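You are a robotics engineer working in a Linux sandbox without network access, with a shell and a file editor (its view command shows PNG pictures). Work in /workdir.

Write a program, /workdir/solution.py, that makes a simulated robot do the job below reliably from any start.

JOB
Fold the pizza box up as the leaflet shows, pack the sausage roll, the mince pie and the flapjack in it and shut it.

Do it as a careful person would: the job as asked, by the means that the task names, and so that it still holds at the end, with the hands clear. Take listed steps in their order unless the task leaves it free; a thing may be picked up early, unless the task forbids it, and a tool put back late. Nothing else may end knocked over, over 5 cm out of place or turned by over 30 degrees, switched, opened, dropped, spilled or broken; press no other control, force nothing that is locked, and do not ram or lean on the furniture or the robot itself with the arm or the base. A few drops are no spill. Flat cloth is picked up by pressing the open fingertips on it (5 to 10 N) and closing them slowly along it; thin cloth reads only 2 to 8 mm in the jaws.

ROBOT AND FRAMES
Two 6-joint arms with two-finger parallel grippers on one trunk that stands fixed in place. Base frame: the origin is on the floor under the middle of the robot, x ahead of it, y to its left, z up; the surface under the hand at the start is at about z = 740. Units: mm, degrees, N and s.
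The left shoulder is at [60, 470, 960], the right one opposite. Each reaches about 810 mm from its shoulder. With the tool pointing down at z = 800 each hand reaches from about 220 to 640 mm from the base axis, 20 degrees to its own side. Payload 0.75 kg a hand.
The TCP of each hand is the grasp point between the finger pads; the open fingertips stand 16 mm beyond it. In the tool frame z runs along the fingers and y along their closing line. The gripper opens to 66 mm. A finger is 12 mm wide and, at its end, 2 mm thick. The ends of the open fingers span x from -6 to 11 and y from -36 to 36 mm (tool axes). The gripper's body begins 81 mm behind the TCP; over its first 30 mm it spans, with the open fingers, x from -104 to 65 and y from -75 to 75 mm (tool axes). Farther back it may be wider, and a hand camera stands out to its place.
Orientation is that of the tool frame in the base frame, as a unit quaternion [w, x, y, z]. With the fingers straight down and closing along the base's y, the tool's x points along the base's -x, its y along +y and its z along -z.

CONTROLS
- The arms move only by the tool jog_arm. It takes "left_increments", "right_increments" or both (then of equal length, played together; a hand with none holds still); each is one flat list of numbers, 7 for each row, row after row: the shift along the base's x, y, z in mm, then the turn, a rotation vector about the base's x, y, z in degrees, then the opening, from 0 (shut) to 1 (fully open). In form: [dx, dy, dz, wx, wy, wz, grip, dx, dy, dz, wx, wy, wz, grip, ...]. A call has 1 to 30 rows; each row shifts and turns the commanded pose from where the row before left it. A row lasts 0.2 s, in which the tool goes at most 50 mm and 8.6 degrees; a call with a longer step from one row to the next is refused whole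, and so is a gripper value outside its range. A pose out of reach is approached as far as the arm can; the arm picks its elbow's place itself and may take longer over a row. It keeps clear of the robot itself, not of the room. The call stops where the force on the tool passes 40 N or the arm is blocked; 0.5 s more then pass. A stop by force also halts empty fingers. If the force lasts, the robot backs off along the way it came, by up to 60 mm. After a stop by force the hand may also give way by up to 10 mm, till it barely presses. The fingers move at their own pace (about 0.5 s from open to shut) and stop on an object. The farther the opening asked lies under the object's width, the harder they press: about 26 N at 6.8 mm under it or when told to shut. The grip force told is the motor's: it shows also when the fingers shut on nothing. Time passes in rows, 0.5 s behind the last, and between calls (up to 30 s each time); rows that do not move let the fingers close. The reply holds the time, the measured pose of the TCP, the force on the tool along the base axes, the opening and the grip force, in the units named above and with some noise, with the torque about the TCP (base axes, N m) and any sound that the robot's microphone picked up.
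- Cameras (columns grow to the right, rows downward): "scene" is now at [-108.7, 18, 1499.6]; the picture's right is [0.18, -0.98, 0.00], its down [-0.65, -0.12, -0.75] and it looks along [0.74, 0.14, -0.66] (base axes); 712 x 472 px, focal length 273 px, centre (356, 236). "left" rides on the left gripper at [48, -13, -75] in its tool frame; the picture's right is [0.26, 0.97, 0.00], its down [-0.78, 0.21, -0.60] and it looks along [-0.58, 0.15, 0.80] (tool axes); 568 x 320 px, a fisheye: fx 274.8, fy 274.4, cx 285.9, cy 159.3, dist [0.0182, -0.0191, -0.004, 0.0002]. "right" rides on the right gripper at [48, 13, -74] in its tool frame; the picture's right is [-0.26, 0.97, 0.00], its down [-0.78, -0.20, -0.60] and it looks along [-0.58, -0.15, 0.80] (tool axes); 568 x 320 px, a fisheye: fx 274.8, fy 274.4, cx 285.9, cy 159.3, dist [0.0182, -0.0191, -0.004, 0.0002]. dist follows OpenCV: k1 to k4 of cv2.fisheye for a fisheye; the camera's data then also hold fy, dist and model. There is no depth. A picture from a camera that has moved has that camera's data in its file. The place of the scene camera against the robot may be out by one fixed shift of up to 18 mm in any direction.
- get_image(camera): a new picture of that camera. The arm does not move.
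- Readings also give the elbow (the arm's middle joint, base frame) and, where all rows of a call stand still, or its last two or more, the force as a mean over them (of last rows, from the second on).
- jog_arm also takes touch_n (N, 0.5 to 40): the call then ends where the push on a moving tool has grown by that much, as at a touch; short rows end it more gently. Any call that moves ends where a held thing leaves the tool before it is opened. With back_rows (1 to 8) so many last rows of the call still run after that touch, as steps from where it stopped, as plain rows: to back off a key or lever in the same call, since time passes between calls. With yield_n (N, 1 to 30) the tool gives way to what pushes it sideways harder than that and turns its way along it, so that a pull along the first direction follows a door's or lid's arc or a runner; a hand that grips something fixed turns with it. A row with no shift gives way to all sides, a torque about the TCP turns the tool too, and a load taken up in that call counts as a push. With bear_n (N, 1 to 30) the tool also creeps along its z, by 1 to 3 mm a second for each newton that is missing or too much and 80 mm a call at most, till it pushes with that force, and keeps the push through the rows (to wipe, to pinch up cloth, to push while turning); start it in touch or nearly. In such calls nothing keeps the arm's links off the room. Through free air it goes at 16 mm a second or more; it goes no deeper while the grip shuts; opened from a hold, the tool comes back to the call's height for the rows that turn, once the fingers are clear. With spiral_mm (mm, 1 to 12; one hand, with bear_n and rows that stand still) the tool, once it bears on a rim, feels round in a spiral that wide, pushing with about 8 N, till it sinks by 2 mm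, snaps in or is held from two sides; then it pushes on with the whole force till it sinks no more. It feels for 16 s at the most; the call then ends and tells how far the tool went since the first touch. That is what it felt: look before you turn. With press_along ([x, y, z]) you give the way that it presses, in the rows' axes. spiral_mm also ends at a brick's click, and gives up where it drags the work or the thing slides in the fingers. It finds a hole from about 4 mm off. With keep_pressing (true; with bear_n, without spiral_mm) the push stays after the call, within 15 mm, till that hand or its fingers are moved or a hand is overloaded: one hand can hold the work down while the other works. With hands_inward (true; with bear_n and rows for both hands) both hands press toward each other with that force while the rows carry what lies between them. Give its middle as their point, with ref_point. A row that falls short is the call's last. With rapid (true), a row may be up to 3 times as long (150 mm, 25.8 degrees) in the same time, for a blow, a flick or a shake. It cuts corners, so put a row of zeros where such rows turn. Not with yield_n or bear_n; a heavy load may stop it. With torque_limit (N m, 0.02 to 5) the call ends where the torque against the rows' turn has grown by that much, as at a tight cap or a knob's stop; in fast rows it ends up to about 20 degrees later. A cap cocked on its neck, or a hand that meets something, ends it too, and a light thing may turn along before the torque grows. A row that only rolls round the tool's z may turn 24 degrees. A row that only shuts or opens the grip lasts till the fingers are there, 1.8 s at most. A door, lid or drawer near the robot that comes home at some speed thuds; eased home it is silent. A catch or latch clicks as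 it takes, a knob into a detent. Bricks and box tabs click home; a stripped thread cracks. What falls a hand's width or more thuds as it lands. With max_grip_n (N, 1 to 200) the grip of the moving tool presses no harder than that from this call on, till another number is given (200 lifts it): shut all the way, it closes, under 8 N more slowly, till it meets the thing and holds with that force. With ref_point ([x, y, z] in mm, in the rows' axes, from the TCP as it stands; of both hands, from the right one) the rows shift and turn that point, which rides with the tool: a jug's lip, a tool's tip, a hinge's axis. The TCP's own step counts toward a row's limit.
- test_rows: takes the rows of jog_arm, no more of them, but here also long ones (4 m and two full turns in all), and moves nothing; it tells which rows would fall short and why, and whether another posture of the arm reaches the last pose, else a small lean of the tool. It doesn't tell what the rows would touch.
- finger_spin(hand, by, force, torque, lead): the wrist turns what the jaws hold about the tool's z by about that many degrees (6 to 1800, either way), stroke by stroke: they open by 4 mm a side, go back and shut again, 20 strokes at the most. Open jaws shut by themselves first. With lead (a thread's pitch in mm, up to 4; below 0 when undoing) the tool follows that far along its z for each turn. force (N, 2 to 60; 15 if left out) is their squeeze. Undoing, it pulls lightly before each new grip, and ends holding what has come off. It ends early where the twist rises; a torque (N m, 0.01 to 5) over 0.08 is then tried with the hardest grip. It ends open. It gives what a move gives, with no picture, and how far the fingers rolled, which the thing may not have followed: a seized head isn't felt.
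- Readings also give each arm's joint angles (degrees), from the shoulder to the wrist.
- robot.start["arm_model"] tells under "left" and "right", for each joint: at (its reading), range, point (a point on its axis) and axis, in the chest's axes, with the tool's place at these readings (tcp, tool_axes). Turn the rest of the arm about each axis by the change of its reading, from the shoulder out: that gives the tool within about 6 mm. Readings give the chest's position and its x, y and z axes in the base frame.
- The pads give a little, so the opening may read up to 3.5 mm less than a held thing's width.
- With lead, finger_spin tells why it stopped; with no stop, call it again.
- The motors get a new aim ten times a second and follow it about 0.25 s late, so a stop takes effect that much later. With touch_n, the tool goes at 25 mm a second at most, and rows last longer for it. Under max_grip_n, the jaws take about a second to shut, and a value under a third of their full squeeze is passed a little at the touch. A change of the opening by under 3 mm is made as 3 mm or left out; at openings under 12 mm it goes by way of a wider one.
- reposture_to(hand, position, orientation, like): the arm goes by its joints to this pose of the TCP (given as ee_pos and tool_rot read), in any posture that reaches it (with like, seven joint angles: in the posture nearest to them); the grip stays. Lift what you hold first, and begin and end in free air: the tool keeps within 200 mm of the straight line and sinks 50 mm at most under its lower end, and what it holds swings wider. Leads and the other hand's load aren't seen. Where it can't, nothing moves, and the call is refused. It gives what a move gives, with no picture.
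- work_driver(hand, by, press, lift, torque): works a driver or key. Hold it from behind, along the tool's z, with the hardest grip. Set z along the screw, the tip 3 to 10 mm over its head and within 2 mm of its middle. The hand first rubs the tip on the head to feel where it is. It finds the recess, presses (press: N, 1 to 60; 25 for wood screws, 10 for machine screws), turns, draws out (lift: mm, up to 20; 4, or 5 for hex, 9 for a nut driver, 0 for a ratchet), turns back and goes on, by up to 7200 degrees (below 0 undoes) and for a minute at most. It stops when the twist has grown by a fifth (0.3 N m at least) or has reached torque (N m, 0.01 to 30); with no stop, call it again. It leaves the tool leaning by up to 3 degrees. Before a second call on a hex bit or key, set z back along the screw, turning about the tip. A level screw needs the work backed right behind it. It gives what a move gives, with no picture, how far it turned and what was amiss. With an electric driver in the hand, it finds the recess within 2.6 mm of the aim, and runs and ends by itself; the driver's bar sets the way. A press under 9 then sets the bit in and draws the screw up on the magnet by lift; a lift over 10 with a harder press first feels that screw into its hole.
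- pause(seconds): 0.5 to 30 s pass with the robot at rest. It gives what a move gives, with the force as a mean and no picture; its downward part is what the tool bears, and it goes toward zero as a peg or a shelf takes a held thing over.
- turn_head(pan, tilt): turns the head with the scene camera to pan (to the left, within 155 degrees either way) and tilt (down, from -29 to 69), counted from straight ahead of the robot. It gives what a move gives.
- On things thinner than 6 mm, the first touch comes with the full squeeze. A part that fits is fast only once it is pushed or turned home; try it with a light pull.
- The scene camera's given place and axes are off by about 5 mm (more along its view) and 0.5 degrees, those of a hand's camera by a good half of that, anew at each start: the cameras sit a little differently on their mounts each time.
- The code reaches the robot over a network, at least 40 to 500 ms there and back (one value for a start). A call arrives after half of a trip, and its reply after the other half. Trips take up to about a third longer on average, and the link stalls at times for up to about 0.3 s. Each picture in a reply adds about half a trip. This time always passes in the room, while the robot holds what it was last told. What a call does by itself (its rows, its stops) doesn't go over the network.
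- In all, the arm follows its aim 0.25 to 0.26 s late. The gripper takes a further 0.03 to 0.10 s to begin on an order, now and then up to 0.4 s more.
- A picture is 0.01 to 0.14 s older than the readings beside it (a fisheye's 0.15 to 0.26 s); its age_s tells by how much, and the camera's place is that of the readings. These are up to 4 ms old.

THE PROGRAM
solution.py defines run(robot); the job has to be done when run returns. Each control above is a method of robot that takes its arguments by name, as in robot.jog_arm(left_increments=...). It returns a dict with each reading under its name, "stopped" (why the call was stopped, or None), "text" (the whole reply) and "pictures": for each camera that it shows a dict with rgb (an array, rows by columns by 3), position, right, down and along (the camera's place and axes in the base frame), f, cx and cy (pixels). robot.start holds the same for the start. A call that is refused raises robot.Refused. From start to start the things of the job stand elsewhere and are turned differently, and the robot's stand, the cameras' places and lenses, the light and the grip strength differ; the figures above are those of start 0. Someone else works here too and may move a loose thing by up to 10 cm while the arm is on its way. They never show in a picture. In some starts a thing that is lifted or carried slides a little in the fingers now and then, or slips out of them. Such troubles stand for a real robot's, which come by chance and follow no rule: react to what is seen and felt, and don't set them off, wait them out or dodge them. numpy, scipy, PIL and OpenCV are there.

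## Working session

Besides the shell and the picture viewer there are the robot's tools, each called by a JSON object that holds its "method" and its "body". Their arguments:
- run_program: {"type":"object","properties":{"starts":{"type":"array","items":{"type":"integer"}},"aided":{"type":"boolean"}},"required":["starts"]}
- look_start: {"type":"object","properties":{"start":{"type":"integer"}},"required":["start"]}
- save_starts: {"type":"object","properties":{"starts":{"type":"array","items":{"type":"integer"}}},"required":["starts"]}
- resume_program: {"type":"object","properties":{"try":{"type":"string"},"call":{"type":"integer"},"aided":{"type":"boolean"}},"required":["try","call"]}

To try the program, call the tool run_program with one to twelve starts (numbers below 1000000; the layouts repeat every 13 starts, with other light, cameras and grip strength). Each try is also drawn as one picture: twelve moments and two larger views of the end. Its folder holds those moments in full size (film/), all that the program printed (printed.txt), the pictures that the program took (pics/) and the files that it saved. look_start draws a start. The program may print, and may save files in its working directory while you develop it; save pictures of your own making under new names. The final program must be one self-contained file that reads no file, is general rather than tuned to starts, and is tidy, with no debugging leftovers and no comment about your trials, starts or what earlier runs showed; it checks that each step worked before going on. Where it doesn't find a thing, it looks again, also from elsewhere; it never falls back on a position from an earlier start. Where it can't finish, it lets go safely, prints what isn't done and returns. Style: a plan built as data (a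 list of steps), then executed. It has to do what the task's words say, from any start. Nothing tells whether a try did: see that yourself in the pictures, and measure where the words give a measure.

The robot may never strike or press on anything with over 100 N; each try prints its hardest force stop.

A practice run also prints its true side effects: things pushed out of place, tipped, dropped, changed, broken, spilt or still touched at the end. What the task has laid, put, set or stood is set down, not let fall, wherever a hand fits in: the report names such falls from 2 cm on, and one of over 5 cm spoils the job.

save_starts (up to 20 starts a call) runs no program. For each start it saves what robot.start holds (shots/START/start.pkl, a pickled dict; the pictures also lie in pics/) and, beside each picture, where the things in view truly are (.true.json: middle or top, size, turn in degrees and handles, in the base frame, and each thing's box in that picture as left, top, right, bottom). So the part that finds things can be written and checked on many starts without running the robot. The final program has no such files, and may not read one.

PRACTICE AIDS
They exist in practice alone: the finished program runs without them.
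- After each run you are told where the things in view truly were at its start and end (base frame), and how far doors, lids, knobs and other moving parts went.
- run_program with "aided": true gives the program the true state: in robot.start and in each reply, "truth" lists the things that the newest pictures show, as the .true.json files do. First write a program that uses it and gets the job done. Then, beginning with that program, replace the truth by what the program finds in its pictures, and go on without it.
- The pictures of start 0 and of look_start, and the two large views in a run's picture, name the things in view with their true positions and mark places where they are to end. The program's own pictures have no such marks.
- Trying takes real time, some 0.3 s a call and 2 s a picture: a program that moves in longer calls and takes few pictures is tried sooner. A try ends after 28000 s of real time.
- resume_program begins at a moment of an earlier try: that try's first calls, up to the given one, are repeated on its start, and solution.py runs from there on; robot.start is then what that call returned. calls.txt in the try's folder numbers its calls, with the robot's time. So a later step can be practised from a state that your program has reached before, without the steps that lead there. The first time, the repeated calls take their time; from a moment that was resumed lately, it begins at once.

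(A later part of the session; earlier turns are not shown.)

```bash
cd /workdir && cat src/h_food.py && cat src/y_plan.py && ls dev dev/versions && ls runs | tail -20
```

```text
# ---------------------------------------------------------------- the bakes and their board

@dataclass
class Solid:
    """`corners` span its shape, from the middle of its foot with x along it.

    A bake has its `spot` in the box, and is gripped with the fingers at a `lean`.
    """
    name: str
    corners: np.ndarray
    spot: np.ndarray = None
    lean: float = 0

    @property
    def size(self):
        return np.ptp(self.corners, axis=0)

    @property
    def round(self):
        return abs(self.size[0] - self.size[1]) < 5

    def outline(self, turn, eye):
        """Points on the outline that is seen from `eye`, and its direction there."""
        corners = self.corners @ rot(Z, turn).T
        rays, across = corners - eye, np.linalg.svd(eye[None])[2][1:]
        projected = np.float32(rays @ across.T / (rays @ eye)[:, None] * 1e5)
        ring = corners[cv2.convexHull(projected, returnPoints=False)[:, 0]]
        sides = np.roll(ring, -1, 0) - ring
        ends = np.cumsum(np.linalg.norm(sides, axis=1))
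        way = (np.arange(48) + 0.5) / 48 * ends[-1]
        side = np.searchsorted(ends, way)
        return ring[side] + sides[side] - (ends[side] - way)[:, None] * unit(sides[side]), unit(sides[side])

    def predict(self, picture, place):
        points, along = self.outline(place[3], picture.position - place[:3])
        pixels, normals, slope = picture.project_edges(place[:3] + points, along)
        return pixels, normals, np.c_[slope, np.radians(np.cross(points, slope) @ Z)]

    def fit(self, pictures, place, doubt, height_doubt=3):
        """Fit the place (x, y and z of the foot, turn)."""
        return fit_edges(pictures, self.predict, place, np.diag(vec(doubt, doubt, height_doubt, doubt) ** 2))


CIRCLE = np.transpose(cs(np.arange(0, 360, 10)))
ARCH = [(19 * c, 5 + (17 if s > 0 else 5) * s) for c, s in np.sign(CIRCLE) * np.abs(CIRCLE) ** 0.8]
BAKES = [Solid("sausage roll", vec(*((x, y, z) for x in (-38.5, 38.5) for y, z in ARCH)), vec(32, -29, CARD), 20),
         Solid("mince pie", vec(*((r * c, r * s, z) for r, z in ((20, 0), (27.5, 20)) for c, s in CIRCLE)),
               vec(0, 39, CARD), 10),
         Solid("flapjack", vec(*product((-34.5, 34.5), (-17.5, 17.5), (0, 17.5))), vec(-32, -30, CARD), 20)]
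BOARD = Solid("board", vec(*product((-80, 80), (-130, 130), (0, 8))))
SOFT_GRIP = 4


def sightings(rig, solid, camera, middle, extent, count):
    """A new picture, and the places (x, y, z, turn) around `middle` where it most likely shows a solid."""
    rig.hold(0.6)
    picture, grain = rig.picture(camera, card_only=False), 4 + solid.size.max() // 80
    spots = middle + np.mgrid[-extent:extent:grain, -extent:extent:grain, :1].reshape(3, -1).T
    spots = spots[spots[:, 0] > 200]
    eye = picture.position - spots.mean(0)
    scores, turns = picture.search(lambda turn: solid.outline(turn, eye), spots,
                                   [0] if solid.round else range(0, 180, 6),
                                   0.7 * grain * picture.data["f"] / np.linalg.norm(eye))
    return picture, [vec(x, y, middle[2], turn) for x, y, turn in best_places(spots, scores, turns, count, 45)]


def find_board(rig):
    park(rig, "left")
    for pan, tilt in ((0, 54), (20, 54), (10, 45)):
        rig.call("turn_head", pan=pan, tilt=tilt)
        scene, places = sightings(rig, BOARD, "scene", vec(380, 220, TABLE), 300, 3)
        best = max((BOARD.fit([scene], place, 8, 1) for place in places), key=lambda fit: fit.score)
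        if best.share > 0.68:
            rig.board = best.state
            return


def clearance(rig, spot):
    """How near the board the box would lie at a spot, folded as it is now."""
    edges = visible_edges(dict(zip(CREASES, rig.belief.state[BENDS])), 1000 * Z)[1]
    points = (edges @ rot(Z, spot[2]).T + vec(*spot[:2], 0) - rig.board[:3]) @ rot(Z, rig.board[3])
    return (np.abs(points) - BOARD.size / 2)[:, :2].max(1).min()


# ---------------------------------------------------------------- packing

def over(rig, bake, place, height):
    """The left hand's open fingers astride a bake. Higher up they keep back, so that the camera sees all of it."""
    toward = np.degrees(np.arctan2(*(place[:3] - SHOULDER["left"])[1::-1]))
    heading = toward if bake.round else toward + wrap(place[3] - toward, 180)
    back = max(0, 0.8 * height - 22) * rot(Z, heading) @ X
    return To(*rig.local(place[:3] + height * Z - back, tool(heading, bake.lean)), OPEN)


def inspect(rig, bake, place, doubt, scene=(), rivals=()):
    """Where the left hand's camera sees this bake near a place; None if it doesn't, or a rival fits better."""
    rig.hold(0.6)
    pictures = [rig.picture("left", card_only=False), *scene]
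    own, *others = (kind.fit(pictures, place, doubt) for kind in (bake, *rivals))
    return own.state if own.share > 0.63 and all(own.score >= other.score for other in others) else None


def find_bake(rig, bake):
    """Search from the head, failing that from the hand, and check the likeliest places from close above."""
    board, box = rig.board[:3] + 6 * Z, rig.belief.box_frame()[0] + CARD * Z
    for middle in (None, board, box, (board + box) / 2):
        if middle is None:
            park(rig, "left")
            scene, places = sightings(rig, bake, "scene", board, 260, 5)
        else:
            view = To(*rig.local(middle + vec(-110, 60, 160), tool(-30, 10)), OPEN)
            rig.travel("left", rig.within_reach("left", view))
            places = sightings(rig, bake, "left", middle, 150, 3)[1]
        for place in places:
            view = over(rig, bake, place, 100)
            if rig.reaches("left", view):
                rig.travel("left", view)
                place = inspect(rig, bake, place, 8, [scene] if middle is None else [], BAKES)
                if place is not None:
                    return place
    raise Trouble(f"the {bake.name} is not seen")


def note_if_packed(rig, bake, place):
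    """Count a bake as packed if it lies on the base, near its place and clear of where the lid's wings and flap go."""
    if place is not None:
        foot, R = rig.local(place[:3], rot(Z, place[3]))
        if np.abs(foot + bake.corners @ R.T)[:, :2].max() < 73 and np.linalg.norm(foot - bake.spot) < 14:
            rig.packed.add(bake.name)
    return bake.name in rig.packed


def holds(rig, bake):
    return abs(rig.width("left") + 3 - bake.size[1]) < 7


def carry(rig, bake, goal):
    """Take the held bake to a goal, keeping low except over the box, and set it down."""
    tip, R = rig.pose("left")

    def on_way(share, rows=1):
        xy = (tip + share * (goal.tip - tip))[:2]
        return To(vec(*xy, np.interp(np.abs(xy).max(), (145, 170), (64, 46))),
                  from_rotvec(share * rotvec(goal.R @ R.T)) @ R, rows=rows)

    rig.move(left=[on_way(0, 4), *map(on_way, np.linspace(0.05, 1, 20)), wait()], step=20)
    if not holds(rig, bake):
        raise Trouble(f"the {bake.name} has slipped")
    rig.move(left=[To(goal.tip + 15 * Z, rows=4), wait(), To(goal.tip, rows=3), wait()], step=20)
    rig.move(left=[To(width=min(OPEN, rig.width("left") + 10)), wait(3), To(goal.tip + 60 * Z, rows=4)])


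def pack(rig, bake):
    """Take a bake softly and set it down in its place; if something is in the way, put it back."""
    place = find_bake(rig, bake)
    if note_if_packed(rig, bake, place):
        return
    rig.move(left=[over(rig, bake, place, 48), wait()])
    place = inspect(rig, bake, place, 4)
    if place is None:
        raise Trouble(f"the {bake.name} has moved")
    grasp = over(rig, bake, place, 6)
    rig.move(left=[To(grasp.tip + 42 * Z, grasp.R, min(OPEN, bake.size[1] + 20), rows=2), wait(),
                   To(grasp.tip, rows=5), wait()])
    rig.move(left=[To(width=0), wait(6)], grip=SOFT_GRIP)
    if not holds(rig, bake):
        raise Trouble(f"the fingers missed the {bake.name}")
    try:
        carry(rig, bake, To(bake.spot + 5 * Z, tool(-90, bake.lean)))
    except Trouble:
        if holds(rig, bake):
            carry(rig, bake, grasp)
        raise
    rig.move(left=To(bake.spot + vec(0, 58, 100), width=OPEN, rows=4), grip=200)
    origin, axes = rig.belief.box_frame()
    note_if_packed(rig, bake, inspect(rig, bake, vec(*origin + axes @ bake.spot, rig.belief["box"][2] + 90), 6))
# ---------------------------------------------------------------- the plan

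@dataclass
class Step:
    """`act(rig, *args)` is done with the box at one of `spots` (x, y, turn); the outcome is seen from `views`.

    `bends` gives, for each crease that the step works on, the least angle that will do and the usual one.
    `check` tells whatever else has to hold. If a step that is not `vital` fails, the job goes on without it.
    `primed` names a crease that the step before has started; that is done over if the crease stays flat.
    """
    name: str
    act: callable
    args: tuple = ()
    spots: list = ()
    views: dict = None
    bends: dict = field(default_factory=dict)
    check: callable = lambda rig: True
    tries: int = 4
    vital: bool = True
    primed: str = None

    def done(self, rig):
        bent = all(rig.belief[name] >= least for name, (least, _) in self.bends.items() if least)
        return bent and self.check(rig)


def packed(bake):
    return lambda rig: bake.name in rig.packed


def upright(side):
    """A side that is bent far enough to stay upright has had its ears pushed outward."""
    return {f"{side} side": (83.5 + 2.5 * SIDES[side], 86), f"{side} front ear": (0, -30), f"{side} back ear": (0, -30)}


def known(doubt, *names):
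    return lambda rig: max(map(rig.belief.doubt, names)) < doubt


PRISE_SPOTS = [(396, -58, 0), (380, -177, 10)]
SIDE_SPOTS = {"near": [(414, -55, 0), (392, -175, 10)], "far": [(380, -55, 0), (390, -175, 10)]}
FRONT_SPOTS = [(380, -55, 0), (358, -55, 0)]
LID_SPOTS = [(385, 27, 0), (358, 27, 0)]
SHUT_SPOTS = [(360, -25, -10)]
LOCKED = {"front": (78, 89), "top": (0, 81), "inner": (0, 98),
          **{f"{side} {part}": (0, 90) for side in SIDES for part in ("side", "front ear")}}
TUCKED = {"back": (80, 90), "lid": (55, 68), "near wing": (0, 87), "far wing": (0, 87)}

PLAN = [
    Step("find the blank", find_blank, check=known(20, "box"), tries=2),
    Step("calibrate the arms on it", calibrate, views=OVER_TRAY, check=known(0.7, *HANDS)),
    Step("find the board with the bakes", find_board, check=lambda rig: rig.board is not None, tries=2),
    Step("prise the near side up", prise_side, (), PRISE_SPOTS, OVER_NEAR, {"near side": (9, 15)}, tries=6),
    Step("fold the near side", fold_side, ("near",), SIDE_SPOTS["near"], OVER_TRAY, upright("near"),
         tries=6, primed="near side"),
    Step("start the far side's crease", tip_far_side, (), SIDE_SPOTS["far"], OVER_TRAY, {"far side": (9, 13)}),
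    Step("fold the far side", fold_side, ("far",), SIDE_SPOTS["far"], OVER_TRAY, upright("far"),
         tries=6, primed="far side"),
    *(Step(f"fold the {side} front ear in", fold_ear, (side, "front", sweep), FRONT_SPOTS, OVER_TRAY,
           {f"{side} front ear": (65, 82), f"{side} side": (0, 82)}) for side, sweep in (("near", 117), ("far", 133))),
    Step("start the front wall's crease", tip_front, (), FRONT_SPOTS, OVER_TRAY, {"front": (6, 10)}),
    Step("fold the front wall up", raise_front, (), FRONT_SPOTS, OVER_TRAY, {"front": (30, 45)},
         tries=6, primed="front"),
    Step("crease the wall top", crease_inner, (), FRONT_SPOTS, OVER_TRAY,
         {"front": (0, 48), "top": (0, 28), "inner": (0, 12)}, lambda rig: rolled_over(rig) > 22),
    Step("roll the inner wall over the ears", lock_front, (), FRONT_SPOTS, OVER_TRAY, LOCKED,
         lambda rig: rolled_over(rig) > 160),
    Step("click its tabs home", seat_tabs, (), FRONT_SPOTS, OVER_TRAY, check=lambda rig: rig.clicks >= 2, tries=2,
         vital=False),
    *(Step(f"fold the {side} back ear in", fold_ear, (side, "back", sweep), LID_SPOTS, OVER_TRAY,
           {f"{side} back ear": (70, 90)}) for side, sweep in (("near", 116), ("far", 128))),
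    Step("fold the back wall up", raise_back, (), LID_SPOTS, OVER_LID, {"back": (32, 44), "lid": (0, 13)}),
    *(Step(f"fold the {side} wing in", fold_wing, (side,), LID_SPOTS, OVER_LID, {f"{side} wing": (48, 56)})
      for side in ("far", "near")),
    Step("fold the flap in", fold_flap, (), LID_SPOTS, OVER_LID, {"flap": (45, 57), "back": (0, 44)}),
    Step("crease the flap past square", crease_flap, (), LID_SPOTS, OVER_LID, {"flap": (90, 104), "back": (0, 44)},
         lambda rig: rig.belief["flap"] > 102 - 3 * rig.attempt),
    *(Step(f"pack the {bake.name}", pack, (bake,), LID_SPOTS, OVER_LID, check=packed(bake)) for bake in BAKES),
    Step("lower the lid with its wings inside", tuck_wings, (), SHUT_SPOTS, OVER_LID, TUCKED),
    Step("press the lid shut", press_lid, (), (), OVER_SHUT, {"lid": (0, 90)},
         lambda rig: lid_now(rig)[1] > 175),
]


def let_go(rig):
    """Open the fingers and take both hands straight up."""
    for hand in HANDS:
        tip, R = rig.pose(hand)
        try:
            rig.move(**{hand: [To(tip, R, push=ZERO, rows=2), To(width=min(OPEN, rig.width(hand) + 20), rows=3), wait(),
                               To(tip + max(20, 130 - tip[2]) * Z)]}, grip=200)
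        except Trouble as trouble:
            print(f"The {hand} hand did not get clear: {trouble}")


def bring(rig, spots):
    """Slide the box to the first of the spots that is clear of the board, turning it by 22 degrees at a time."""
    spot = max((spot + rig.berth * X for spot in spots), key=lambda spot: min(10, clearance(rig, spot)), default=None)
    for _ in range(7):
        if spot is None or is_at(rig, spot):
            return
        way = vec(*(spot - rig.belief["box"])[:2], offset(rig, spot)[1])
        stage = rig.belief["box"] + way * 22 / max(22, abs(way[2]))
        (slide_tray if rolled_over(rig) > 160 else drag_blank)(rig, stage)
        rig.look(OVER_LID if rig.belief["back"] > 10 else OVER_TRAY)


def try_once(rig, step):
    def act():
        bring(rig, step.spots)
        step.act(rig, *step.args)

    def look():
        if step.views:
            rig.look(step.views, {name: usual for name, (_, usual) in step.bends.items()})

    for part in (act, look):
        try:
            part()
        except Trouble as trouble:
            print(f"{step.name}: {trouble}")
            let_go(rig)


def carry_out(rig, step, before):
    """Try a step until it is seen to be done."""
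    rig.berth = 0
    for rig.attempt in range(step.tries):
        if step.done(rig):
            return True
        if step.primed and rig.attempt in (2, 4) and rig.belief[step.primed] < 25:
            try_once(rig, before)
        try_once(rig, step)
    return step.done(rig)


def run(robot):
    rig, undone = Rig(robot), []
    for number, step in enumerate(PLAN):
        if carry_out(rig, step, PLAN[number - 1]):
            continue
        let_go(rig)
        undone += PLAN[number:] if step.vital else [step]
        if step.vital:
            break
    print("Not done: " + "; ".join(step.name for step in undone) if undone else "The box is folded, packed and shut.")
dev:
build.py
cal1.py
cal4.pkl
core.py
core_old.py
core_v1.py
dry.py
dry2.py
dv.py
ed.py
f1.py
f2.py
f3.py
f4.py
f5.py
fit0.py
geo_truth.py
hook.py
ident.py
ident2.py
ident3.pkl
ident3.py
ident4.pkl
ident4.py
ident5.py
kid.py
kid2.py
lg.py
lib.py
lib0.py
mk.sh
mont.py
prim.py
reach.py
s.sh
sides.py
t1.py
t2.py
t3.py
t4.py
t5.py
top.py
versions
zoom.py

dev/versions:
final_v1.py
070_start33
070_start34
070_start35
070_start36
070_start38
071_start28
071_start30
071_start33
072_start33
073_start33
074_start28
074_start40
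074_start41
074_start42
074_start43
074_start44
074_start45
074_start46
074_start47
074_start48
```

```bash
cd /workdir && cat src/e_rig.py && cat dev/build.py dev/hook.py
```

```text
# ---------------------------------------------------------------- moving and looking

OPEN = 66
SAG = vec(0, 0.17, 0.16, 0, 0, 0)
FRICTION, LOAD_FRICTION = vec(0.17, 0, 0, 0.17, 0.2, 0.15), vec(0, 0.12, 0.12, 0, 0, 0)
GIVE = vec(0.7, 0.19, 0.2, 0.7, 0.6, 0.7)


class Trouble(Exception):
    """A move or a look went wrong."""


@dataclass
class To:
    """A waypoint: the middle between the fingertips, the tool's axes, the opening and the push on what is touched.

    What is left out stays as it was. The way there takes at least `rows` rows.
    """
    tip: np.ndarray = None
    R: np.ndarray = None
    width: float = None
    push: np.ndarray = None
    rows: int = 1


def wait(rows=2):
    return To(rows=rows)


def drawn_back(to, distance):
    return To(to.tip - distance * to.R[:, 2], to.R, to.width, to.push)


class Arm:
    """Turns true fingertip poses into commands, allowing for the joints' zero errors, sag, friction and give."""

    def __init__(self, hand, belief, reply):
        self.hand, self.belief = hand, belief
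        self.width = reply[hand + "_width"]
        self.restart(reply)

    def restart(self, reply):
        """Go on from where the arm has come to rest, which is a little under what it is told."""
        self.joints, self.way, self.push = read_joints(reply, self.hand), np.zeros(6), ZERO
        self.commanded = forward(self.hand, self.joints - SAG * gravity(self.hand, self.joints))
        self.tip, self.R = self.measured(reply)

    def measured(self, reply):
        p, R = forward(self.hand, read_joints(reply, self.hand) + self.belief[self.hand][6:])
        return p + FINGERTIP * R[:, 2], R

    def solve(self, tip, R):
        """The joint readings at which the fingertips truly are at this pose, or None."""
        q = inverse(self.hand, tip - FINGERTIP * R[:, 2], R)
        q = None if q is None else q - self.belief[self.hand][6:]
        return q if q is not None and (LOWEST < q).all() and (q < HIGHEST).all() else None

    def command(self, tip, R, push):
        """The joint angles to ask for. Near the end of its reach the tool leans away from the shoulder."""
        axis = unit(np.cross(R[:, 2], tip - SHOULDER[self.hand]))
        solutions = (self.solve(tip, rot(axis, lean) @ R) for lean in range(25))
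        q = next((q for q in solutions if q is not None), None)
        if q is None:
            raise Trouble(f"out of the {self.hand} arm's reach")
        turning = np.abs(q - self.joints) > 0.08
        self.way = np.where(turning, np.sign(q - self.joints), self.way)
        self.joints = np.where(turning, q, self.joints)
        self.tip, self.R, self.push = tip, R, push
        _, _, points, axes = chain(self.hand, q)
        weight = gravity(self.hand, q)
        lag = SAG * weight - self.way * (FRICTION + LOAD_FRICTION * np.abs(weight))
        return q - lag + GIVE * (np.cross(axes, tip - points) @ push) / 1000

    def rows(self, path, origin, axes, step):
        """Split waypoints, given in the frame (origin, axes), into rows of (tip, R, push, width) in the base frame."""
        rows = [(self.tip, self.R, self.push, self.width)]
        for to in path if isinstance(path, list) else [path]:
            tip, R, push, width = rows[-1]
            shift = ZERO if to.tip is None else origin + axes @ to.tip - tip
            turn = ZERO if to.R is None else rotvec(axes @ to.R @ R.T)
            more = ZERO if to.push is None else axes @ to.push - push
            wider = 0 if to.width is None else to.width - width
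            length = np.linalg.norm(shift) + 3 * np.linalg.norm(more)
            count = int(np.ceil(max(to.rows, length / step, np.linalg.norm(turn) / 6)))
            rows += [(tip + k * shift, from_rotvec(k * turn) @ R, push + k * more, width + k * wider)
                     for k in np.arange(1, count + 1) / count]
        return rows[1:]

    def increment(self, tip, R, push, width):
        p, R = forward(self.hand, self.command(tip, R, push))
        shift, turn = p - self.commanded[0], rotvec(R @ self.commanded[1].T)
        shift, turn = unit(shift) * min(np.linalg.norm(shift), 49), unit(turn) * min(np.linalg.norm(turn), 8.5)
        self.commanded, self.width = (self.commanded[0] + shift, from_rotvec(turn) @ self.commanded[1]), width
        return [float(value) for value in (*shift, *turn, np.clip(width / OPEN, 0, 1))]


class Rig:
    """The robot, moved in the box's frame, and the belief that its pictures keep up to date.

    `berth` is how much farther from the robot the box has to lie for the hands to get at it in the present step.
    """

    def __init__(self, robot):
        self.robot, self.reply, self.belief = robot, robot.start, Belief()
        self.arms = {hand: Arm(hand, self.belief, self.reply) for hand in HANDS}
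        self.board, self.worked, self.packed = None, set(), set()
        self.clicks = self.attempt = self.berth = 0

    def call(self, control, **arguments):
        try:
            reply = getattr(self.robot, control)(**arguments)
        except self.robot.Refused as refusal:
            raise Trouble(str(refusal)) from refusal
        if "left_ee_pos" in reply:
            self.reply = reply
        self.clicks += str(reply.get("heard")).count("click")
        return reply

    def width(self, hand):
        return self.reply[hand + "_width"]

    def pose(self, hand):
        origin, axes = self.belief.box_frame()
        tip, R = self.arms[hand].measured(self.reply)
        return axes.T @ (tip - origin), axes.T @ R

    def local(self, tip, R):
        """A pose of the base frame in the box's frame."""
        origin, axes = self.belief.box_frame()
        return axes.T @ (tip - origin), axes.T @ R

    def posture(self, hand, to):
        origin, axes = self.belief.box_frame()
        return self.arms[hand].solve(origin + axes @ to.tip, axes @ to.R)

    def reaches(self, hand, to):
        return self.posture(hand, to) is not None

    def wrist_bend(self, hand, to):
        """A wrist that is nearly straight cannot steer the tool."""
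        return self.posture(hand, to)[4] if self.reaches(hand, to) else 0

    def within_reach(self, hand, view):
        """A view, drawn toward the hand's shoulder as far as it takes to reach it."""
        way = unit((self.local(SHOULDER[hand], np.eye(3))[0] - view.tip) * (1, 1, 0))
        views = (To(view.tip + distance * way, view.R, view.width) for distance in range(0, 240, 15))
        return next((nearer for nearer in views if self.reaches(hand, nearer)), view)

    def move(self, step=30, grip=None, **paths):
        """Play the hands' waypoints together. `grip` limits the squeeze from this move on.

        Card that springs off an open finger stops the arms like a lost load; only then does the move go on.
        """
        rows = {hand: self.arms[hand].rows(path, *self.belief.box_frame(), step) for hand, path in paths.items()}
        count, done = max(map(len, rows.values())), 0
        rows = {hand: own + own[-1:] * (count - len(own)) for hand, own in rows.items()}
        options = {} if grip is None else {"max_grip_n": grip}
        while done < count:
            increments = {f"{hand}_increments": [value for row in own[done:done + 30]
                                                 for value in self.arms[hand].increment(*row)]
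                          for hand, own in rows.items()}
            reply = self.call("jog_arm", **increments, **options)
            stop = reply["stopped"]
            if stop:
                row = re.search(r"row (\d+)", stop)
                done += max(1, int(row[1]) - 1 if row else 0)
                for hand, own in rows.items():
                    self.arms[hand].width = own[done - 1][3]
                self.restart(HANDS)
                if not any(f"({hand} hand): the held thing left" in stop and self.arms[hand].width for hand in HANDS):
                    raise Trouble(stop)
            elif "out of reach" in reply["text"]:
                self.restart(rows)
                self.berth += 12 * ("robot's body" in reply["text"])
                raise Trouble("a pose is out of reach")
            else:
                done += 30

    def restart(self, hands):
        for hand in hands:
            self.arms[hand].restart(self.reply)

    def travel(self, hand, to):
        """Go through free air by the joints."""
        arm, (origin, axes) = self.arms[hand], self.belief.box_frame()
        q = arm.command(origin + axes @ to.tip, axes @ to.R, ZERO)
        arm.commanded = p, R = forward(hand, q)
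        x, y, z, w = Rotation.from_matrix(R).as_quat().tolist()
        reply = self.call("reposture_to", hand=hand, position=p.tolist(), orientation=[w, x, y, z],
                          like=np.insert(q, 2, 0).tolist())
        if reply["stopped"]:
            self.restart(HANDS)
            raise Trouble(reply["stopped"])
        if to.width not in (None, arm.width):
            self.move(**{hand: To(width=to.width, rows=2)})

    def land(self, hand, tip, R, width, force):
        """Come down on a spot from above and press on it."""
        self.travel(hand, To(tip + 80 * Z, R, width))
        self.move(**{hand: [To(tip + 30 * Z), To(tip + 8 * Z, rows=2), To(tip, rows=2), To(push=-force * Z, rows=2)]})

    def lift(self, hand, height=100):
        """Stop pressing and draw the fingers up and back."""
        tip, R = self.local(self.arms[hand].tip, self.arms[hand].R)
        self.move(**{hand: [To(push=ZERO, rows=2), To(tip + height * Z - 30 * R[:, 2])]})

    def hold(self, seconds):
        """Let time pass: a crease that is held bent keeps more of its bend."""
        while seconds > 0:
            self.call("pause", seconds=min(seconds, 30))
            seconds -= 30

    def picture(self, camera, card_only=True):
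        picture = Picture(camera, self.call("get_image", camera=camera)["pictures"][camera], self.reply, card_only)
        self.belief.aim(picture)
        return picture

    def pictures(self, views):
        """Take the hands to those of their views that they reach, and pictures from there."""
        views = {hand: self.within_reach(hand, view) for hand, view in views.items()}
        hands = [hand for hand, view in views.items() if self.reaches(hand, view)]
        for hand in hands:
            self.travel(hand, views[hand])
        self.hold(0.6)
        return [self.picture(camera) for camera in hands]

    def look(self, views, bent=None):
        """Measure the box anew. `bent` gives the angle that each crease just worked on may have reached."""
        belief = self.belief
        belief.loosen("box", vec(6, 6, 2))
        self.worked.update(bent or {})
        for name in CREASES:
            if name in self.worked:
                belief.loosen(name, 3)
            else:
                belief.expect(name, 0, 0.7)
        guesses = {name: (np.linspace(most, belief[name], 1 + int((abs(most - belief[name]) + 12) / 20)), 8)
                   for name, most in (bent or {}).items()}
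        for _ in range(3):
            pictures = [*self.pictures(views), self.picture("scene")]
            if belief.update(pictures, guesses):
                return
            self.locate(pictures[-1], guesses)
        raise Trouble("the box is not seen")

    def locate(self, scene, guesses):
        """Find the box anywhere on the table."""
        self.belief.aim(scene)
        places = [self.belief["box"], *self.belief.search(scene)]
        return self.belief.update([scene], {"box": (places, vec(12, 12, 4)), **guesses})
"build.py final | build.py first last | build.py RUN:CALL:FIRST:LAST ... ; '-' appends stdin"
import sys,glob,pickle,base64,zlib
src='\n\n'.join(open(f).read().rstrip('\n')+'\n' for f in sorted(glob.glob('/workdir/src/[a-y]_*.py')))
a=sys.argv[1:]
if a[:1]!=['final']:
    src+=open('/workdir/dev/hook.py').read()
    for x in a:
        if ':' in x:
            run,call,first,last=x.split(':');s=pickle.load(open(glob.glob('/workdir/runs/%s*'%run)[0]+'/out.pkl','rb'))['snaps'][int(call)]
            src+='RESUMES.append((%r,%r,%s,%s))\n'%(pickle.loads(s)['reply'],base64.b64encode(s),first,last)
    if len(a)>=2 and ':' not in a[0]: src+='FIRST=%s;LAST=%s\n'%(a[0],a[1])
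    if a[-1:]==['-']: src+=sys.stdin.read()
open('/workdir/solution.py','w').write(src);compile(src,'s','exec')

# ======== dev only
import pickle,sys,io,base64,copy,traceback
np.set_printoptions(precision=1,suppress=True,linewidth=200)
TN={'front':'front wall','top':'wall top','inner':'inner wall','back':'back wall','lid':'lid','flap':'lid flap','near side':'right side','far side':'left side','near front ear':'right front ear','far front ear':'left front ear','near back ear':'right back ear','far back ear':'left back ear','near wing':'right lid wing','far wing':'left lid wing'}
AB={n:''.join(w[0] for w in n.split()) if ' ' in n else n[:2] for n in TN}
class D: n=0;truth={};log=[];looks=[];snaps={};moves=[];pics=[];fresh=set();prev={};heard=''
def L(*a): D.log.append(' '.join(str(x) for x in a))
def tnow(n): return D.truth.get('pizza box '+TN[n],{}).get('now')
def tang(all=False):
    out=[]
    for n in TN:
        v=tnow(n)
        if v is not None and D.truth['pizza box '+TN[n]]['t']==D.tn and (abs(v-D.prev.get(n,0))>=2.5 or all and abs(v)>=2): out.append('%s=%.0f'%(AB[n],v));D.prev[n]=v
    return ' '.join(out)
def tbox():
    b=D.truth.get('pizza box')
    if not b: return vec(0,0,0,0)
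    y=wrap(b['yaw']-180)
    for k in('front wall','back wall'):
        t=D.truth.get('pizza box '+k)
        if t and t['t']==b['t']: y+=wrap(np.degrees(np.arctan2(t['axis'][1],t['axis'][0]))-y,180)/2;break
    return vec(*b['centre'][:2],y,b.get('tilt',0))
D.tn=0;D.b0=vec(0,0,0,0);D.shift=None
_call,_move,_look,_update,_pic=Rig.call,Rig.move,Rig.look,Belief.update,Rig.picture
def where():
    f=sys._getframe(2);names=[]
    while f and f.f_code.co_name not in('carry_out','run','exp','act','try_once'):
        if f.f_code.co_name not in('move_','look_','call_','update_','<lambda>'): names.append(f.f_code.co_name)
        f=f.f_back
    return '<'.join(n[:9] for n in names[:2])
def call_(s,c,**k):
    D.n+=1
    try: r=_call(s,c,**k)
    except Trouble as e: L('#%d REFUSED'%D.n,c,e);raise
    if 'truth' in r:
        D.tn=D.n
        for t in r['truth']: D.truth[t['name']]=dict(t,t=D.n)
    ex=[l for l in r['text'].split('\n') if l.strip() and not l.startswith(('t:','left_','right_','chest','head pan','left joints allow','right joints allow','stops so far','taken'))]
    if ex: L('  #%d'%D.n,' / '.join(ex)[:220])
    if c in('jog_arm','reposture_to','pause'): D.moves.append(dict(n=D.n,c=c,**{h:dict(q=read_joints(r,h),qa=a.joints.copy(),way=a.way.copy(),cmd=a.commanded,push=a.push,F=r[h+'_force']) for h,a in s.arms.items()}))
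    if c=='pause' and k['seconds']>5: L('#%d held'%D.n,tang())
    return r
def move_(s,step=30,grip=None,**p):
    try: _move(s,step,grip,**p)
    finally:
        w=where();B=s.belief.box_frame()[1];d=tbox()-D.b0;a=tang()
        if not w.startswith(('travel','lift')):
          for h in p:
            t=s.pose(h)[0];arm=s.arms[h];i=lambda v:','.join('%.0f'%x for x in v)
            L('#%d'%D.n,w,h[0],'(%s) e(%s) F(%s) w%.1f'%(i(t),i(t-s.local(arm.tip,arm.R)[0]),i(B.T@vec(*s.reply[h+'_force'])),s.width(h)),'b(%s)'%i(d) if np.abs(d).max()>2.5 else '',a);a=''
        elif a: L('#%d'%D.n,w,a)
def pic_(s,cam,card_only=True):
    p=_pic(s,cam,card_only);p.reply={k:v for k,v in s.reply.items() if k not in('pictures','truth','text')};p.n=D.n
    import cv2
    p.rec=dict(cam=cam,n=D.n,data={k:v for k,v in p.data.items() if k!='rgb'},png=cv2.imencode('.png',np.ascontiguousarray(p.data['rgb']))[1],reply=p.reply,state=s.belief.state.copy(),truth={k:v for k,v in D.truth.items() if v['t']==D.n});D.pics.append(p.rec);return p
def update_(s,pics,g):
    if not pics: return False
    pre=(s.state.copy(),s.covariance.copy());D.fits=[]
    ok=_update(s,pics,g);f=max(D.fits,key=lambda f:f.score)
    fresh={n:tnow(n) for n in TN if tnow(n) is not None and D.truth['pizza box '+TN[n]]['t']>=pics[0].n};tb=tbox();D.b0=tb
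    D.looks.append(dict(n=D.n,pics=[p.n for p in pics],pre=pre,guesses=g,post=(f.state.copy(),f.covariance.copy()),ok=ok,truth=fresh,box=tb,where=where()))
    est=dict(zip(CREASES,f.state[BENDS]));d=f.state[:3]-tb[:3]
    L('#%d LOOK'%D.n,where(),'ok' if ok else 'BAD','%.0f%%/%.0f%%/%d'%(f.share*100,f.worst*100,f.count),f.state[:3].round(),'d',d,' '.join('%s=%.0f/%s'%(AB[n],v,'%.0f'%fresh[n] if n in fresh else '~%.0f'%(tnow(n) or 0)) for n,v in est.items() if n in g or abs(v-fresh.get(n,v))>5))
    return ok
_fe=fit_edges;D.fits=[]
def fit_edges(*a): f=_fe(*a);D.fits.append(f);return f
_inspect=inspect
def inspect(rig,bake,place,*a):
    D.fits=[];r=_inspect(rig,bake,place,*a);f=D.fits[0];t=D.truth.get(bake.name);off=rig.belief['box'][:2]-tbox()[:2]
    L('#%d INSPECT'%D.n,bake.name,'ok' if r is not None else 'BAD',' '.join('%.0f%%:%.0f'%(f.share*100,f.score) for f in D.fits),f.state.round(),'from',(f.state-place).round(),'err',None if not t else vec(*(f.state[:2]-off-t['centre'][:2]),f.state[2]-t['foot_top_z'][0],wrap(f.state[3]-t['yaw'],180)),'tilt',t and t.get('tilt'));return r
Rig.call,Rig.move,Belief.update,Rig.picture=call_,move_,update_,pic_
def snap(rig):
    D.snaps[D.n]=pickle.dumps(dict(state=rig.belief.state,cov=rig.belief.covariance,arms={h:{k:v for k,v in a.__dict__.items() if k!='belief'} for h,a in rig.arms.items()},extra={k:v for k,v in rig.__dict__.items() if k not in('robot','reply','belief','arms')},reply={k:v for k,v in rig.reply.items() if k not in('pictures','truth')},n=D.n,truth=D.truth))
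def restore(rig,b):
    d=pickle.loads(base64.b64decode(b));rig.belief.state,rig.belief.covariance=d['state'],d['cov'];rig.__dict__.update(d['extra']);rig.packed=set(rig.packed);rig.worked|={n for n in CREASES if abs(rig.belief[n])>2};rig.reply=d['reply'];D.n=d['n'];D.truth=d['truth'];D.b0=tbox()
    for h,a in rig.arms.items(): a.__dict__.update(d['arms'][h])
_carry=carry_out
def carry_out(rig,step,before):
    n0=D.n;cnt=[0];act=step.act
    def counted(*a): cnt[0]+=1;return act(*a)
    L('== #%d %s t=%s'%(D.n,step.name,rig.reply.get('t')));snap(rig);step=copy.copy(step);step.act=counted
    ok=_carry(rig,step,before);D.sum.append('%s%s'%(cnt[0],'' if ok else 'X'));return ok
_run=run;D.sum=[];_print=print
def print(*a): L('PRINT',*a)
RESUME=None;FIRST=0;LAST=None;RESUMES=[]
_init=Rig.__init__
def init_(s,robot):
    if RESUME: robot.start=dict(pickle.loads(base64.b64decode(RESUME))['reply'],**{k:v for k,v in robot.start.items() if k!='text'})
    _init(s,robot);D.rig=s
    if RESUME: restore(s,RESUME)
Rig.__init__=init_
def run(robot):
    global PLAN,RESUME,FIRST,LAST
    if RESUMES:
        key=lambda r:np.r_[r['left_ee_pos'],r['right_ee_pos'],r['t']]
        _,RESUME,FIRST,LAST=min(RESUMES,key=lambda r:np.abs(key(r[0])-key(robot.start)).sum())
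    PLAN=PLAN[FIRST:LAST]
    try:
        if 'exp' in globals(): exp(Rig(robot))
        else: _run(robot)
    except Exception: L(traceback.format_exc());_print('CRASH',traceback.format_exc()[-300:])
    finally:
        L('== #%d end t=%s'%(D.n,D.rig.reply.get('t')),tang(True));snap(D.rig);_print(' '.join(D.sum))
        open('log.txt','w').write('\n'.join(D.log)+'\n');pickle.dump(dict(looks=D.looks,snaps=D.snaps,moves=D.moves,pics=D.pics),open('out.pkl','wb'))
```

```bash
cd /workdir && cat dev/ed.py && cat dev/dry2.py && grep -n "def park" -A8 src/*.py && sed -n 1,60p runs/074_start42/log.txt | cut -c1-200 && grep -c "BAD" runs/074_*/log.txt
```

```text
def sub(p,a,b,n=1):
    p='/workdir/src/'+p if '/' not in p else p
    s=open(p).read();assert s.count(a)==n,(p,a,s.count(a));open(p,'w').write(s.replace(a,b))
def between(p,a,b,new):
    p='/workdir/src/'+p if '/' not in p else p
    s=open(p).read();i=s.index(a);j=len(s) if b is None else s.index(b,i);open(p,'w').write(s[:i]+new+s[j:])
exec(open('/workdir/dev/lib.py').read())
HULL=np.array([*product(np.linspace(-104,65,5),np.linspace(-75,75,5),(-81,-111)),*product((-8,12),(-38,38),(16,)),*product((-22,30),(-65,65),(-58,))])
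class Fake:
    class Refused(Exception): pass
    def __init__(s):
        s.q={h:inverse(h,vec(350,-200*MIRROR[h],1000),tool(0)) for h in HANDS};s.p={h:forward(h,s.q[h]) for h in HANDS};s.w={h:66 for h in HANDS};s.t=0;s.start=s.rep();s.reset()
    def reset(s): s.st={h:[999,999,0,0,0,999] for h in HANDS}
    def rep(s):
        r=dict(stopped=None,text='',heard='click, click',t=s.t)
        for h in HANDS:
            p,R=s.p[h];x,y,z,w=Rotation.from_matrix(R).as_quat();r.update({h+'_ee_pos':p,h+'_tool_rot':[w,x,y,z],h+'_joint angles':np.insert(s.q[h],2,0),h+'_width':max(s.w[h],s.minw),h+'_force':[0,0,20],h+'_ft_torque':[0,-.3,0]})
        return r
    minw=2
    def go(s,h,p,R,jump=False,like=None):
        q=inverse(h,p,R,s.q[h] if like is None else like)
        if q is None: print('   cmd unreachable',h,p);return
        st=s.st[h];m=np.minimum(q-LOWEST,HIGHEST-q)
        if m.min()<st[0]: st[0]=m.min();st[4]=m.argmin()+1
        st[1]=min(st[1],q[4]);st[3]=max(st[3],np.linalg.norm(p-199.75*R[:,2]-SHOULDER[h]))
        if not jump: st[2]=max(st[2],np.abs(q-s.q[h]).max())
        s.q[h]=q;s.p[h]=p,R;P=p+HULL@R.T;st[5]=min(st[5],np.maximum(P[:,0]-188,P[:,2]-833).min())
    def jog_arm(s,**k):
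        for h in HANDS:
            rows=np.reshape(k.get(h+'_increments',[]),(-1,7));s.t+=len(rows)*.2
            for r in rows: s.go(h,s.p[h][0]+r[:3],from_rotvec(r[3:6])@s.p[h][1]);s.w[h]=r[6]*66
        return s.rep()
    def reposture_to(s,hand,position,orientation,like):
        w,x,y,z=orientation;s.go(hand,vec(*position),Rotation.from_quat([x,y,z,w]).as_matrix(),True,np.delete(like,2));s.t+=2;return s.rep()
    def pause(s,seconds): s.t+=seconds;return s.rep()
    def turn_head(s,**k): return s.rep()
def look(s,views,bent=None):
    for h,to in views.items():
        to=s.within_reach(h,to)
        if s.reaches(h,to): s.travel(h,to)
        else: print('   view unreachable',h,to.tip)
    for n,v in (bent or {}).items(): s.belief.expect(n,v,1)
Belief.update=lambda *a:True;Rig.pictures=lambda s,v:look(s,v) or [];Rig.look=look;Rig.locate=lambda *a:True;Rig.picture=lambda *a:None
LAY={'0':((434,-53,-12),(487,295,-12)),'12':((407,-197,-52),(581,84,-24)),'8':((351,0,9),(357,294,-77)),'2':((429,-110,21),(495,308,-14)),'5':((440,51,8),(364,348,-83)),'7':((468,-74,7),(431,324,-20))}
BOX,BRD=LAY[sys.argv[1]]
def find_bake(rig,bake):
    p=vec(*BRD[:2],748,BRD[2]);p[:3]+=rot(Z,BRD[2])@Y*85*(BAKES.index(bake)-1);rig.travel('left',over(rig,bake,p,100));rig.robot.minw=bake.size[1]-3;return p
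def inspect(rig,bake,place,*a): return place
_gf=grip_front
def grip_front(rig): rig.robot.minw=8;_gf(rig)
if __name__=='__main__':
    f=Fake();rig=Rig(f);rig.belief.expect('box',BOX,1);rig.board=vec(*BRD[:2],740,BRD[2])
    if 'dry_setup' in globals(): dry_setup(rig)
    for i,step in enumerate(PLAN):
        f.reset()
        if step.act is find_board: continue
        try: bring(rig,step.spots);step.act(rig,*step.args);step.views and rig.look(step.views,{n:v[1] for n,v in step.bends.items()})
        except Trouble as e: print('   TROUBLE',e)
        print(i,step.name[:22].ljust(22),rig.belief['box'].round(),'c%.0f'%clearance(rig,rig.belief['box']),*['%s: lim %.0f(j%d) q5 %.0f st %.0f r %.0f dk %.0f'%(h[0],v[0],v[4],*v[1:4],v[5]) for h,v in f.st.items() if v[0]<999])
src/f_tray.py:24:def park(rig, hand):
src/f_tray.py-25-    rig.travel(hand, To(*rig.local(vec(250, -440 * MIRROR[hand], 950), tool(0)), OPEN))
src/f_tray.py-26-
src/f_tray.py-27-
src/f_tray.py-28-def find_blank(rig):
src/f_tray.py-29-    for hand in HANDS:
src/f_tray.py-30-        park(rig, hand)
src/f_tray.py-31-    for pan, tilt in ((0, 54), (-20, 50), (20, 58)):
src/f_tray.py-32-        rig.call("turn_head", pan=pan, tilt=tilt)
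== #0 find the blank t=0.0
#5 LOOK locate<find_blan ok 85%/86%/441 [440.  -9.  -6.] d [1.3 0.5 0.1] 
== #5 calibrate the arms on it t=6.3
#35 LOOK calibrate<counted ok 84%/83%/1082 [438.  -8.  -6.] d [-1.   2.1  0.2] 
#35 LOOK calibrate<counted ok 80%/73%/835 [440.  -6.  -5.] d [0.8 3.5 0.4] 
#41 LOOK look<look ok 84%/84%/953 [440.  -7.  -6.] d [0.9 3.1 0.4] 
== #41 find the board with the bakes t=42.1
#48 land<drag_blan l (-2,14,7) e(-2,-1,2) F(-2,3,19) w20.1  
#51 land<drag_blan r (0,-257,5) e(0,-2,-0) F(0,-1,15) w20.1  
#52 drag_blan<bring l (-72,-50,6) e(-16,-11,1) F(-6,13,18) w20.1 b(-45,-43,3,0) 
#52 drag_blan<bring r (-33,-311,5) e(-3,-3,-0) F(7,5,5) w20.1 b(-45,-43,3,0) 
#62 LOOK look<bring ok 84%/85%/937 [396. -50.  -3.] d [1.2 3.  0.4] 
#65 land<drag_blan l (-2,13,6) e(-2,-2,1) F(-6,7,17) w20.1  
#68 land<drag_blan r (1,-255,4) e(1,-0,-1) F(-3,1,14) w20.1  
#69 drag_blan<bring l (-26,5,6) e(-9,-4,1) F(7,-3,4) w20.1 b(-16,-8,2,0) 
#69 drag_blan<bring r (-6,-263,5) e(-3,-2,-0) F(7,6,8) w20.1 b(-16,-8,2,0) 
#79 LOOK look<bring ok 85%/84%/941 [380. -58.  -1.] d [1.8 3.4 0.6] 
== #79 pack the sausage roll t=96.7
#85 INSPECT sausage roll ok 85%:27 85%:27 41%:5 80%:23 [293. 262. 746. 111.] from [-1.  2.  1.  3.] err [-3.2  0.5 -1.8  0.5] tilt 0
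#86 pack<counted l (-96,333,57) e(-1,-1,3) F(-2,3,3) w66.0  
#88 INSPECT sausage roll ok 83%:11 [293. 262. 747. 111.] from [0. 0. 0. 0.] err [-3.1  0.9 -1.3  0.8] tilt 0
#89 pack<counted l (-90,318,14) e(0,-1,2) F(0,0,4) w58.1  
#90 pack<counted l (-90,319,13) e(-0,-0,1) F(-1,1,4) w32.6  
#91 carry<pack l (32,-30,64) e(0,-1,-0) F(-11,16,0) w32.6  
#92 carry<pack l (33,-29,8) e(1,0,0) F(13,-17,-7) w32.6  
#93 carry<pack l (34,-28,76) e(2,1,8) F(10,-13,-2) w42.8  
#94 pack<counted l (33,29,105) e(1,0,2) F(11,-12,-3) w66.0  
#96 INSPECT sausage roll ok 81%:12 [412. -86. 741.  90.] from [ 0.  1. -2.  1.] err [ 0.  -0.5 -1.7  0.4] tilt 0
#102 LOOK look<look ok 84%/84%/939 [380. -58.  -1.] d [1.8 3.2 0.5] 
== #102 pack the mince pie t=131.4
#108 INSPECT mince pie ok 83%:25 53%:10 83%:25 54%:9 [373. 286. 749.   0.] from [-5. -2.  3.  0.] err [-5.1  1.6  0.5 74.3] tilt 0
#109 pack<counted l (-23,352,58) e(1,1,1) F(-5,3,2) w66.0  
#111 INSPECT mince pie ok 85%:13 [373. 286. 748.   2.] from [ 0.  0. -0.  2.] err [-5.   1.6  0.4 76.3] tilt 0
#112 pack<counted l (-10,343,15) e(-0,-0,1) F(0,1,4) w66.0  
#113 pack<counted l (-12,344,14) e(-2,0,-0) F(-2,1,3) w46.6  
#114 carry<pack l (-0,39,66) e(-0,0,2) F(-8,11,0) w46.9  
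#115 carry<pack l (-1,39,8) e(-1,-0,0) F(-1,2,2) w46.9  
#116 carry<pack l (-1,37,68) e(-1,-2,-0) F(3,-3,-5) w56.8  
#117 pack<counted l (2,97,103) e(2,-0,0) F(8,-11,-3) w63.9  
#119 INSPECT mince pie ok 82%:12 [378. -21. 742.  90.] from [-2. -2. -1.  0.] err [-0.4  1.2 -0.8 43.8] tilt 0
#125 LOOK look<look ok 84%/83%/921 [380. -58.  -1.] d [1.9 3.2 0.6] 
== #125 pack the flapjack t=164.5
#131 INSPECT flapjack ok 86%:26 69%:18 58%:12 86%:26 [456. 309. 749. 102.] from [-6. -3.  4. -0.] err [-3.3  0.4  1.4  0.7] tilt 0
#132 pack<counted l (68,385,57) e(-1,2,-0) F(-6,2,4) w63.9  
#134 INSPECT flapjack ok 85%:13 [455. 309. 749. 102.] from [-0. -0. -1.  0.] err [-3.4  0.3  0.6  0.7] tilt 0
#135 pack<counted l (71,368,16) e(-1,1,1) F(-0,0,4) w55.1  
#136 pack<counted l (71,367,15) e(-2,0,0) F(-0,0,4) w35.0  
#138 carry<pack l (-35,-31,65) e(-3,-1,1) F(-8,13,0) w35.0  
#139 carry<pack l (-37,-30,8) e(-5,0,0) F(-4,7,5) w35.0  
#140 carry<pack l (-34,-33,72) e(-2,-3,4) F(3,-5,-4) w44.9  
#141 pack<counted l (-31,28,102) e(1,-0,-1) F(8,-11,-3) w66.0  
#143 INSPECT flapjack ok 80%:11 [341. -89. 741.  89.] from [-6. -1. -2. -0.] err [-0.6 -1.  -1.6  0.2] tilt 0
#149 LOOK look<look ok 84%/84%/931 [380. -58.  -1.] d [1.7 3.1 0.5] 
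== #149 pack the sausage roll t=204.3
#155 INSPECT sausage roll BAD 43%:6 43%:6 24%:-5 43%:6 [271. 316. 746.  17.] from [ 1.  4.  1. -1.] err [-141.   401.7    3.4  -73.2] tilt 0
#158 INSPECT sausage roll BAD 51%:10 51%:10 28%:-2 53%:11 [401. 104. 744.   0.] from [-1. -0. -2.  0.] err [-11.  189.4   0.7 -90. ] tilt 0
#161 INSPECT sausage roll BAD 56%:12 56%:12 16%:-8 57%:13 [341. 104. 743.  -1.] from [-1.  1. -3. -1.] err [-71.  190.2  -0.3  89.1] tilt 0
#164 INSPECT sausage roll BAD 35%:1 35%:1 28%:-1 33%:1 [235. 192. 743.  88.] from [ 1. -7. -2. -2.] err [-176.9  278.3    0.3   -2. ] tilt 0
#167 INSPECT sausage roll BAD 39%:4 39%:4 30%:-2 38%:3 [422. 360. 744.  16.] from [-3.  1. -1. -2.] err [ 10.7 446.3   1.3 -74.1] tilt 0
#173 INSPECT sausage roll BAD 39%:1 39%:1 23%:-3 34%:-0 [481. 302. 747. 106.] from [10.  8.  2. -2.] err [ 69.7 387.5   4.5  16.1] tilt 0
runs/074_start28/log.txt:24
runs/074_start40/log.txt:24
runs/074_start41/log.txt:38
runs/074_start42/log.txt:25
runs/074_start43/log.txt:43
runs/074_start44/log.txt:27
runs/074_start45/log.txt:25
runs/074_start46/log.txt:33
runs/074_start47/log.txt:65
runs/074_start48/log.txt:38
```

```bash
cd /workdir && grep -n "arms\[" src/*.py | grep -v e_rig; sed -n 1,30p src/a_geometry.py; grep -n "no way\|REFUSED" runs/074*/log.txt | cut -c1-220 | head
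```

```text
"""Fold a pizza box as its leaflet shows, pack three bakes in it and shut it.

The job is a list of steps (PLAN, at the end); each is carried out, looked at and repeated if it did not take.
Card is found by fitting the edges of a hinged model of the blank to the pictures. The same fit tells
how far the arms and cameras are off their readings. Units: mm, degrees, N, s.
"""
import re
from copy import deepcopy
from dataclasses import dataclass, field
from itertools import product

import cv2
import numpy as np
from scipy.spatial.transform import Rotation

X, Y, Z = np.eye(3)
ZERO = np.zeros(3)
HANDS = ("left", "right")
TABLE = 740.0


# ---------------------------------------------------------------- geometry

def vec(*values):
    return np.array(values, float)


def unit(v):
    return v / (np.linalg.norm(v, axis=-1, keepdims=True) + 1e-12)

runs/074_start43/log.txt:91:#260 REFUSED reposture_to it found no way there; nothing moved
runs/074_start43/log.txt:92:PRINT pack the mince pie: it found no way there; nothing moved
runs/074_start43/log.txt:99:#281 REFUSED reposture_to it found no way there; nothing moved
runs/074_start43/log.txt:100:PRINT pack the mince pie: it found no way there; nothing moved
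runs/074_start43/log.txt:107:#302 REFUSED reposture_to it found no way there; nothing moved
runs/074_start43/log.txt:108:PRINT pack the mince pie: it found no way there; nothing moved
runs/074_start43/log.txt:116:#326 REFUSED reposture_to it found no way there; nothing moved
runs/074_start43/log.txt:117:PRINT pack the mince pie: it found no way there; nothing moved
runs/074_start44/log.txt:77:#215 REFUSED reposture_to it found no way there; nothing moved
runs/074_start44/log.txt:78:PRINT pack the mince pie: it found no way there; nothing moved
```

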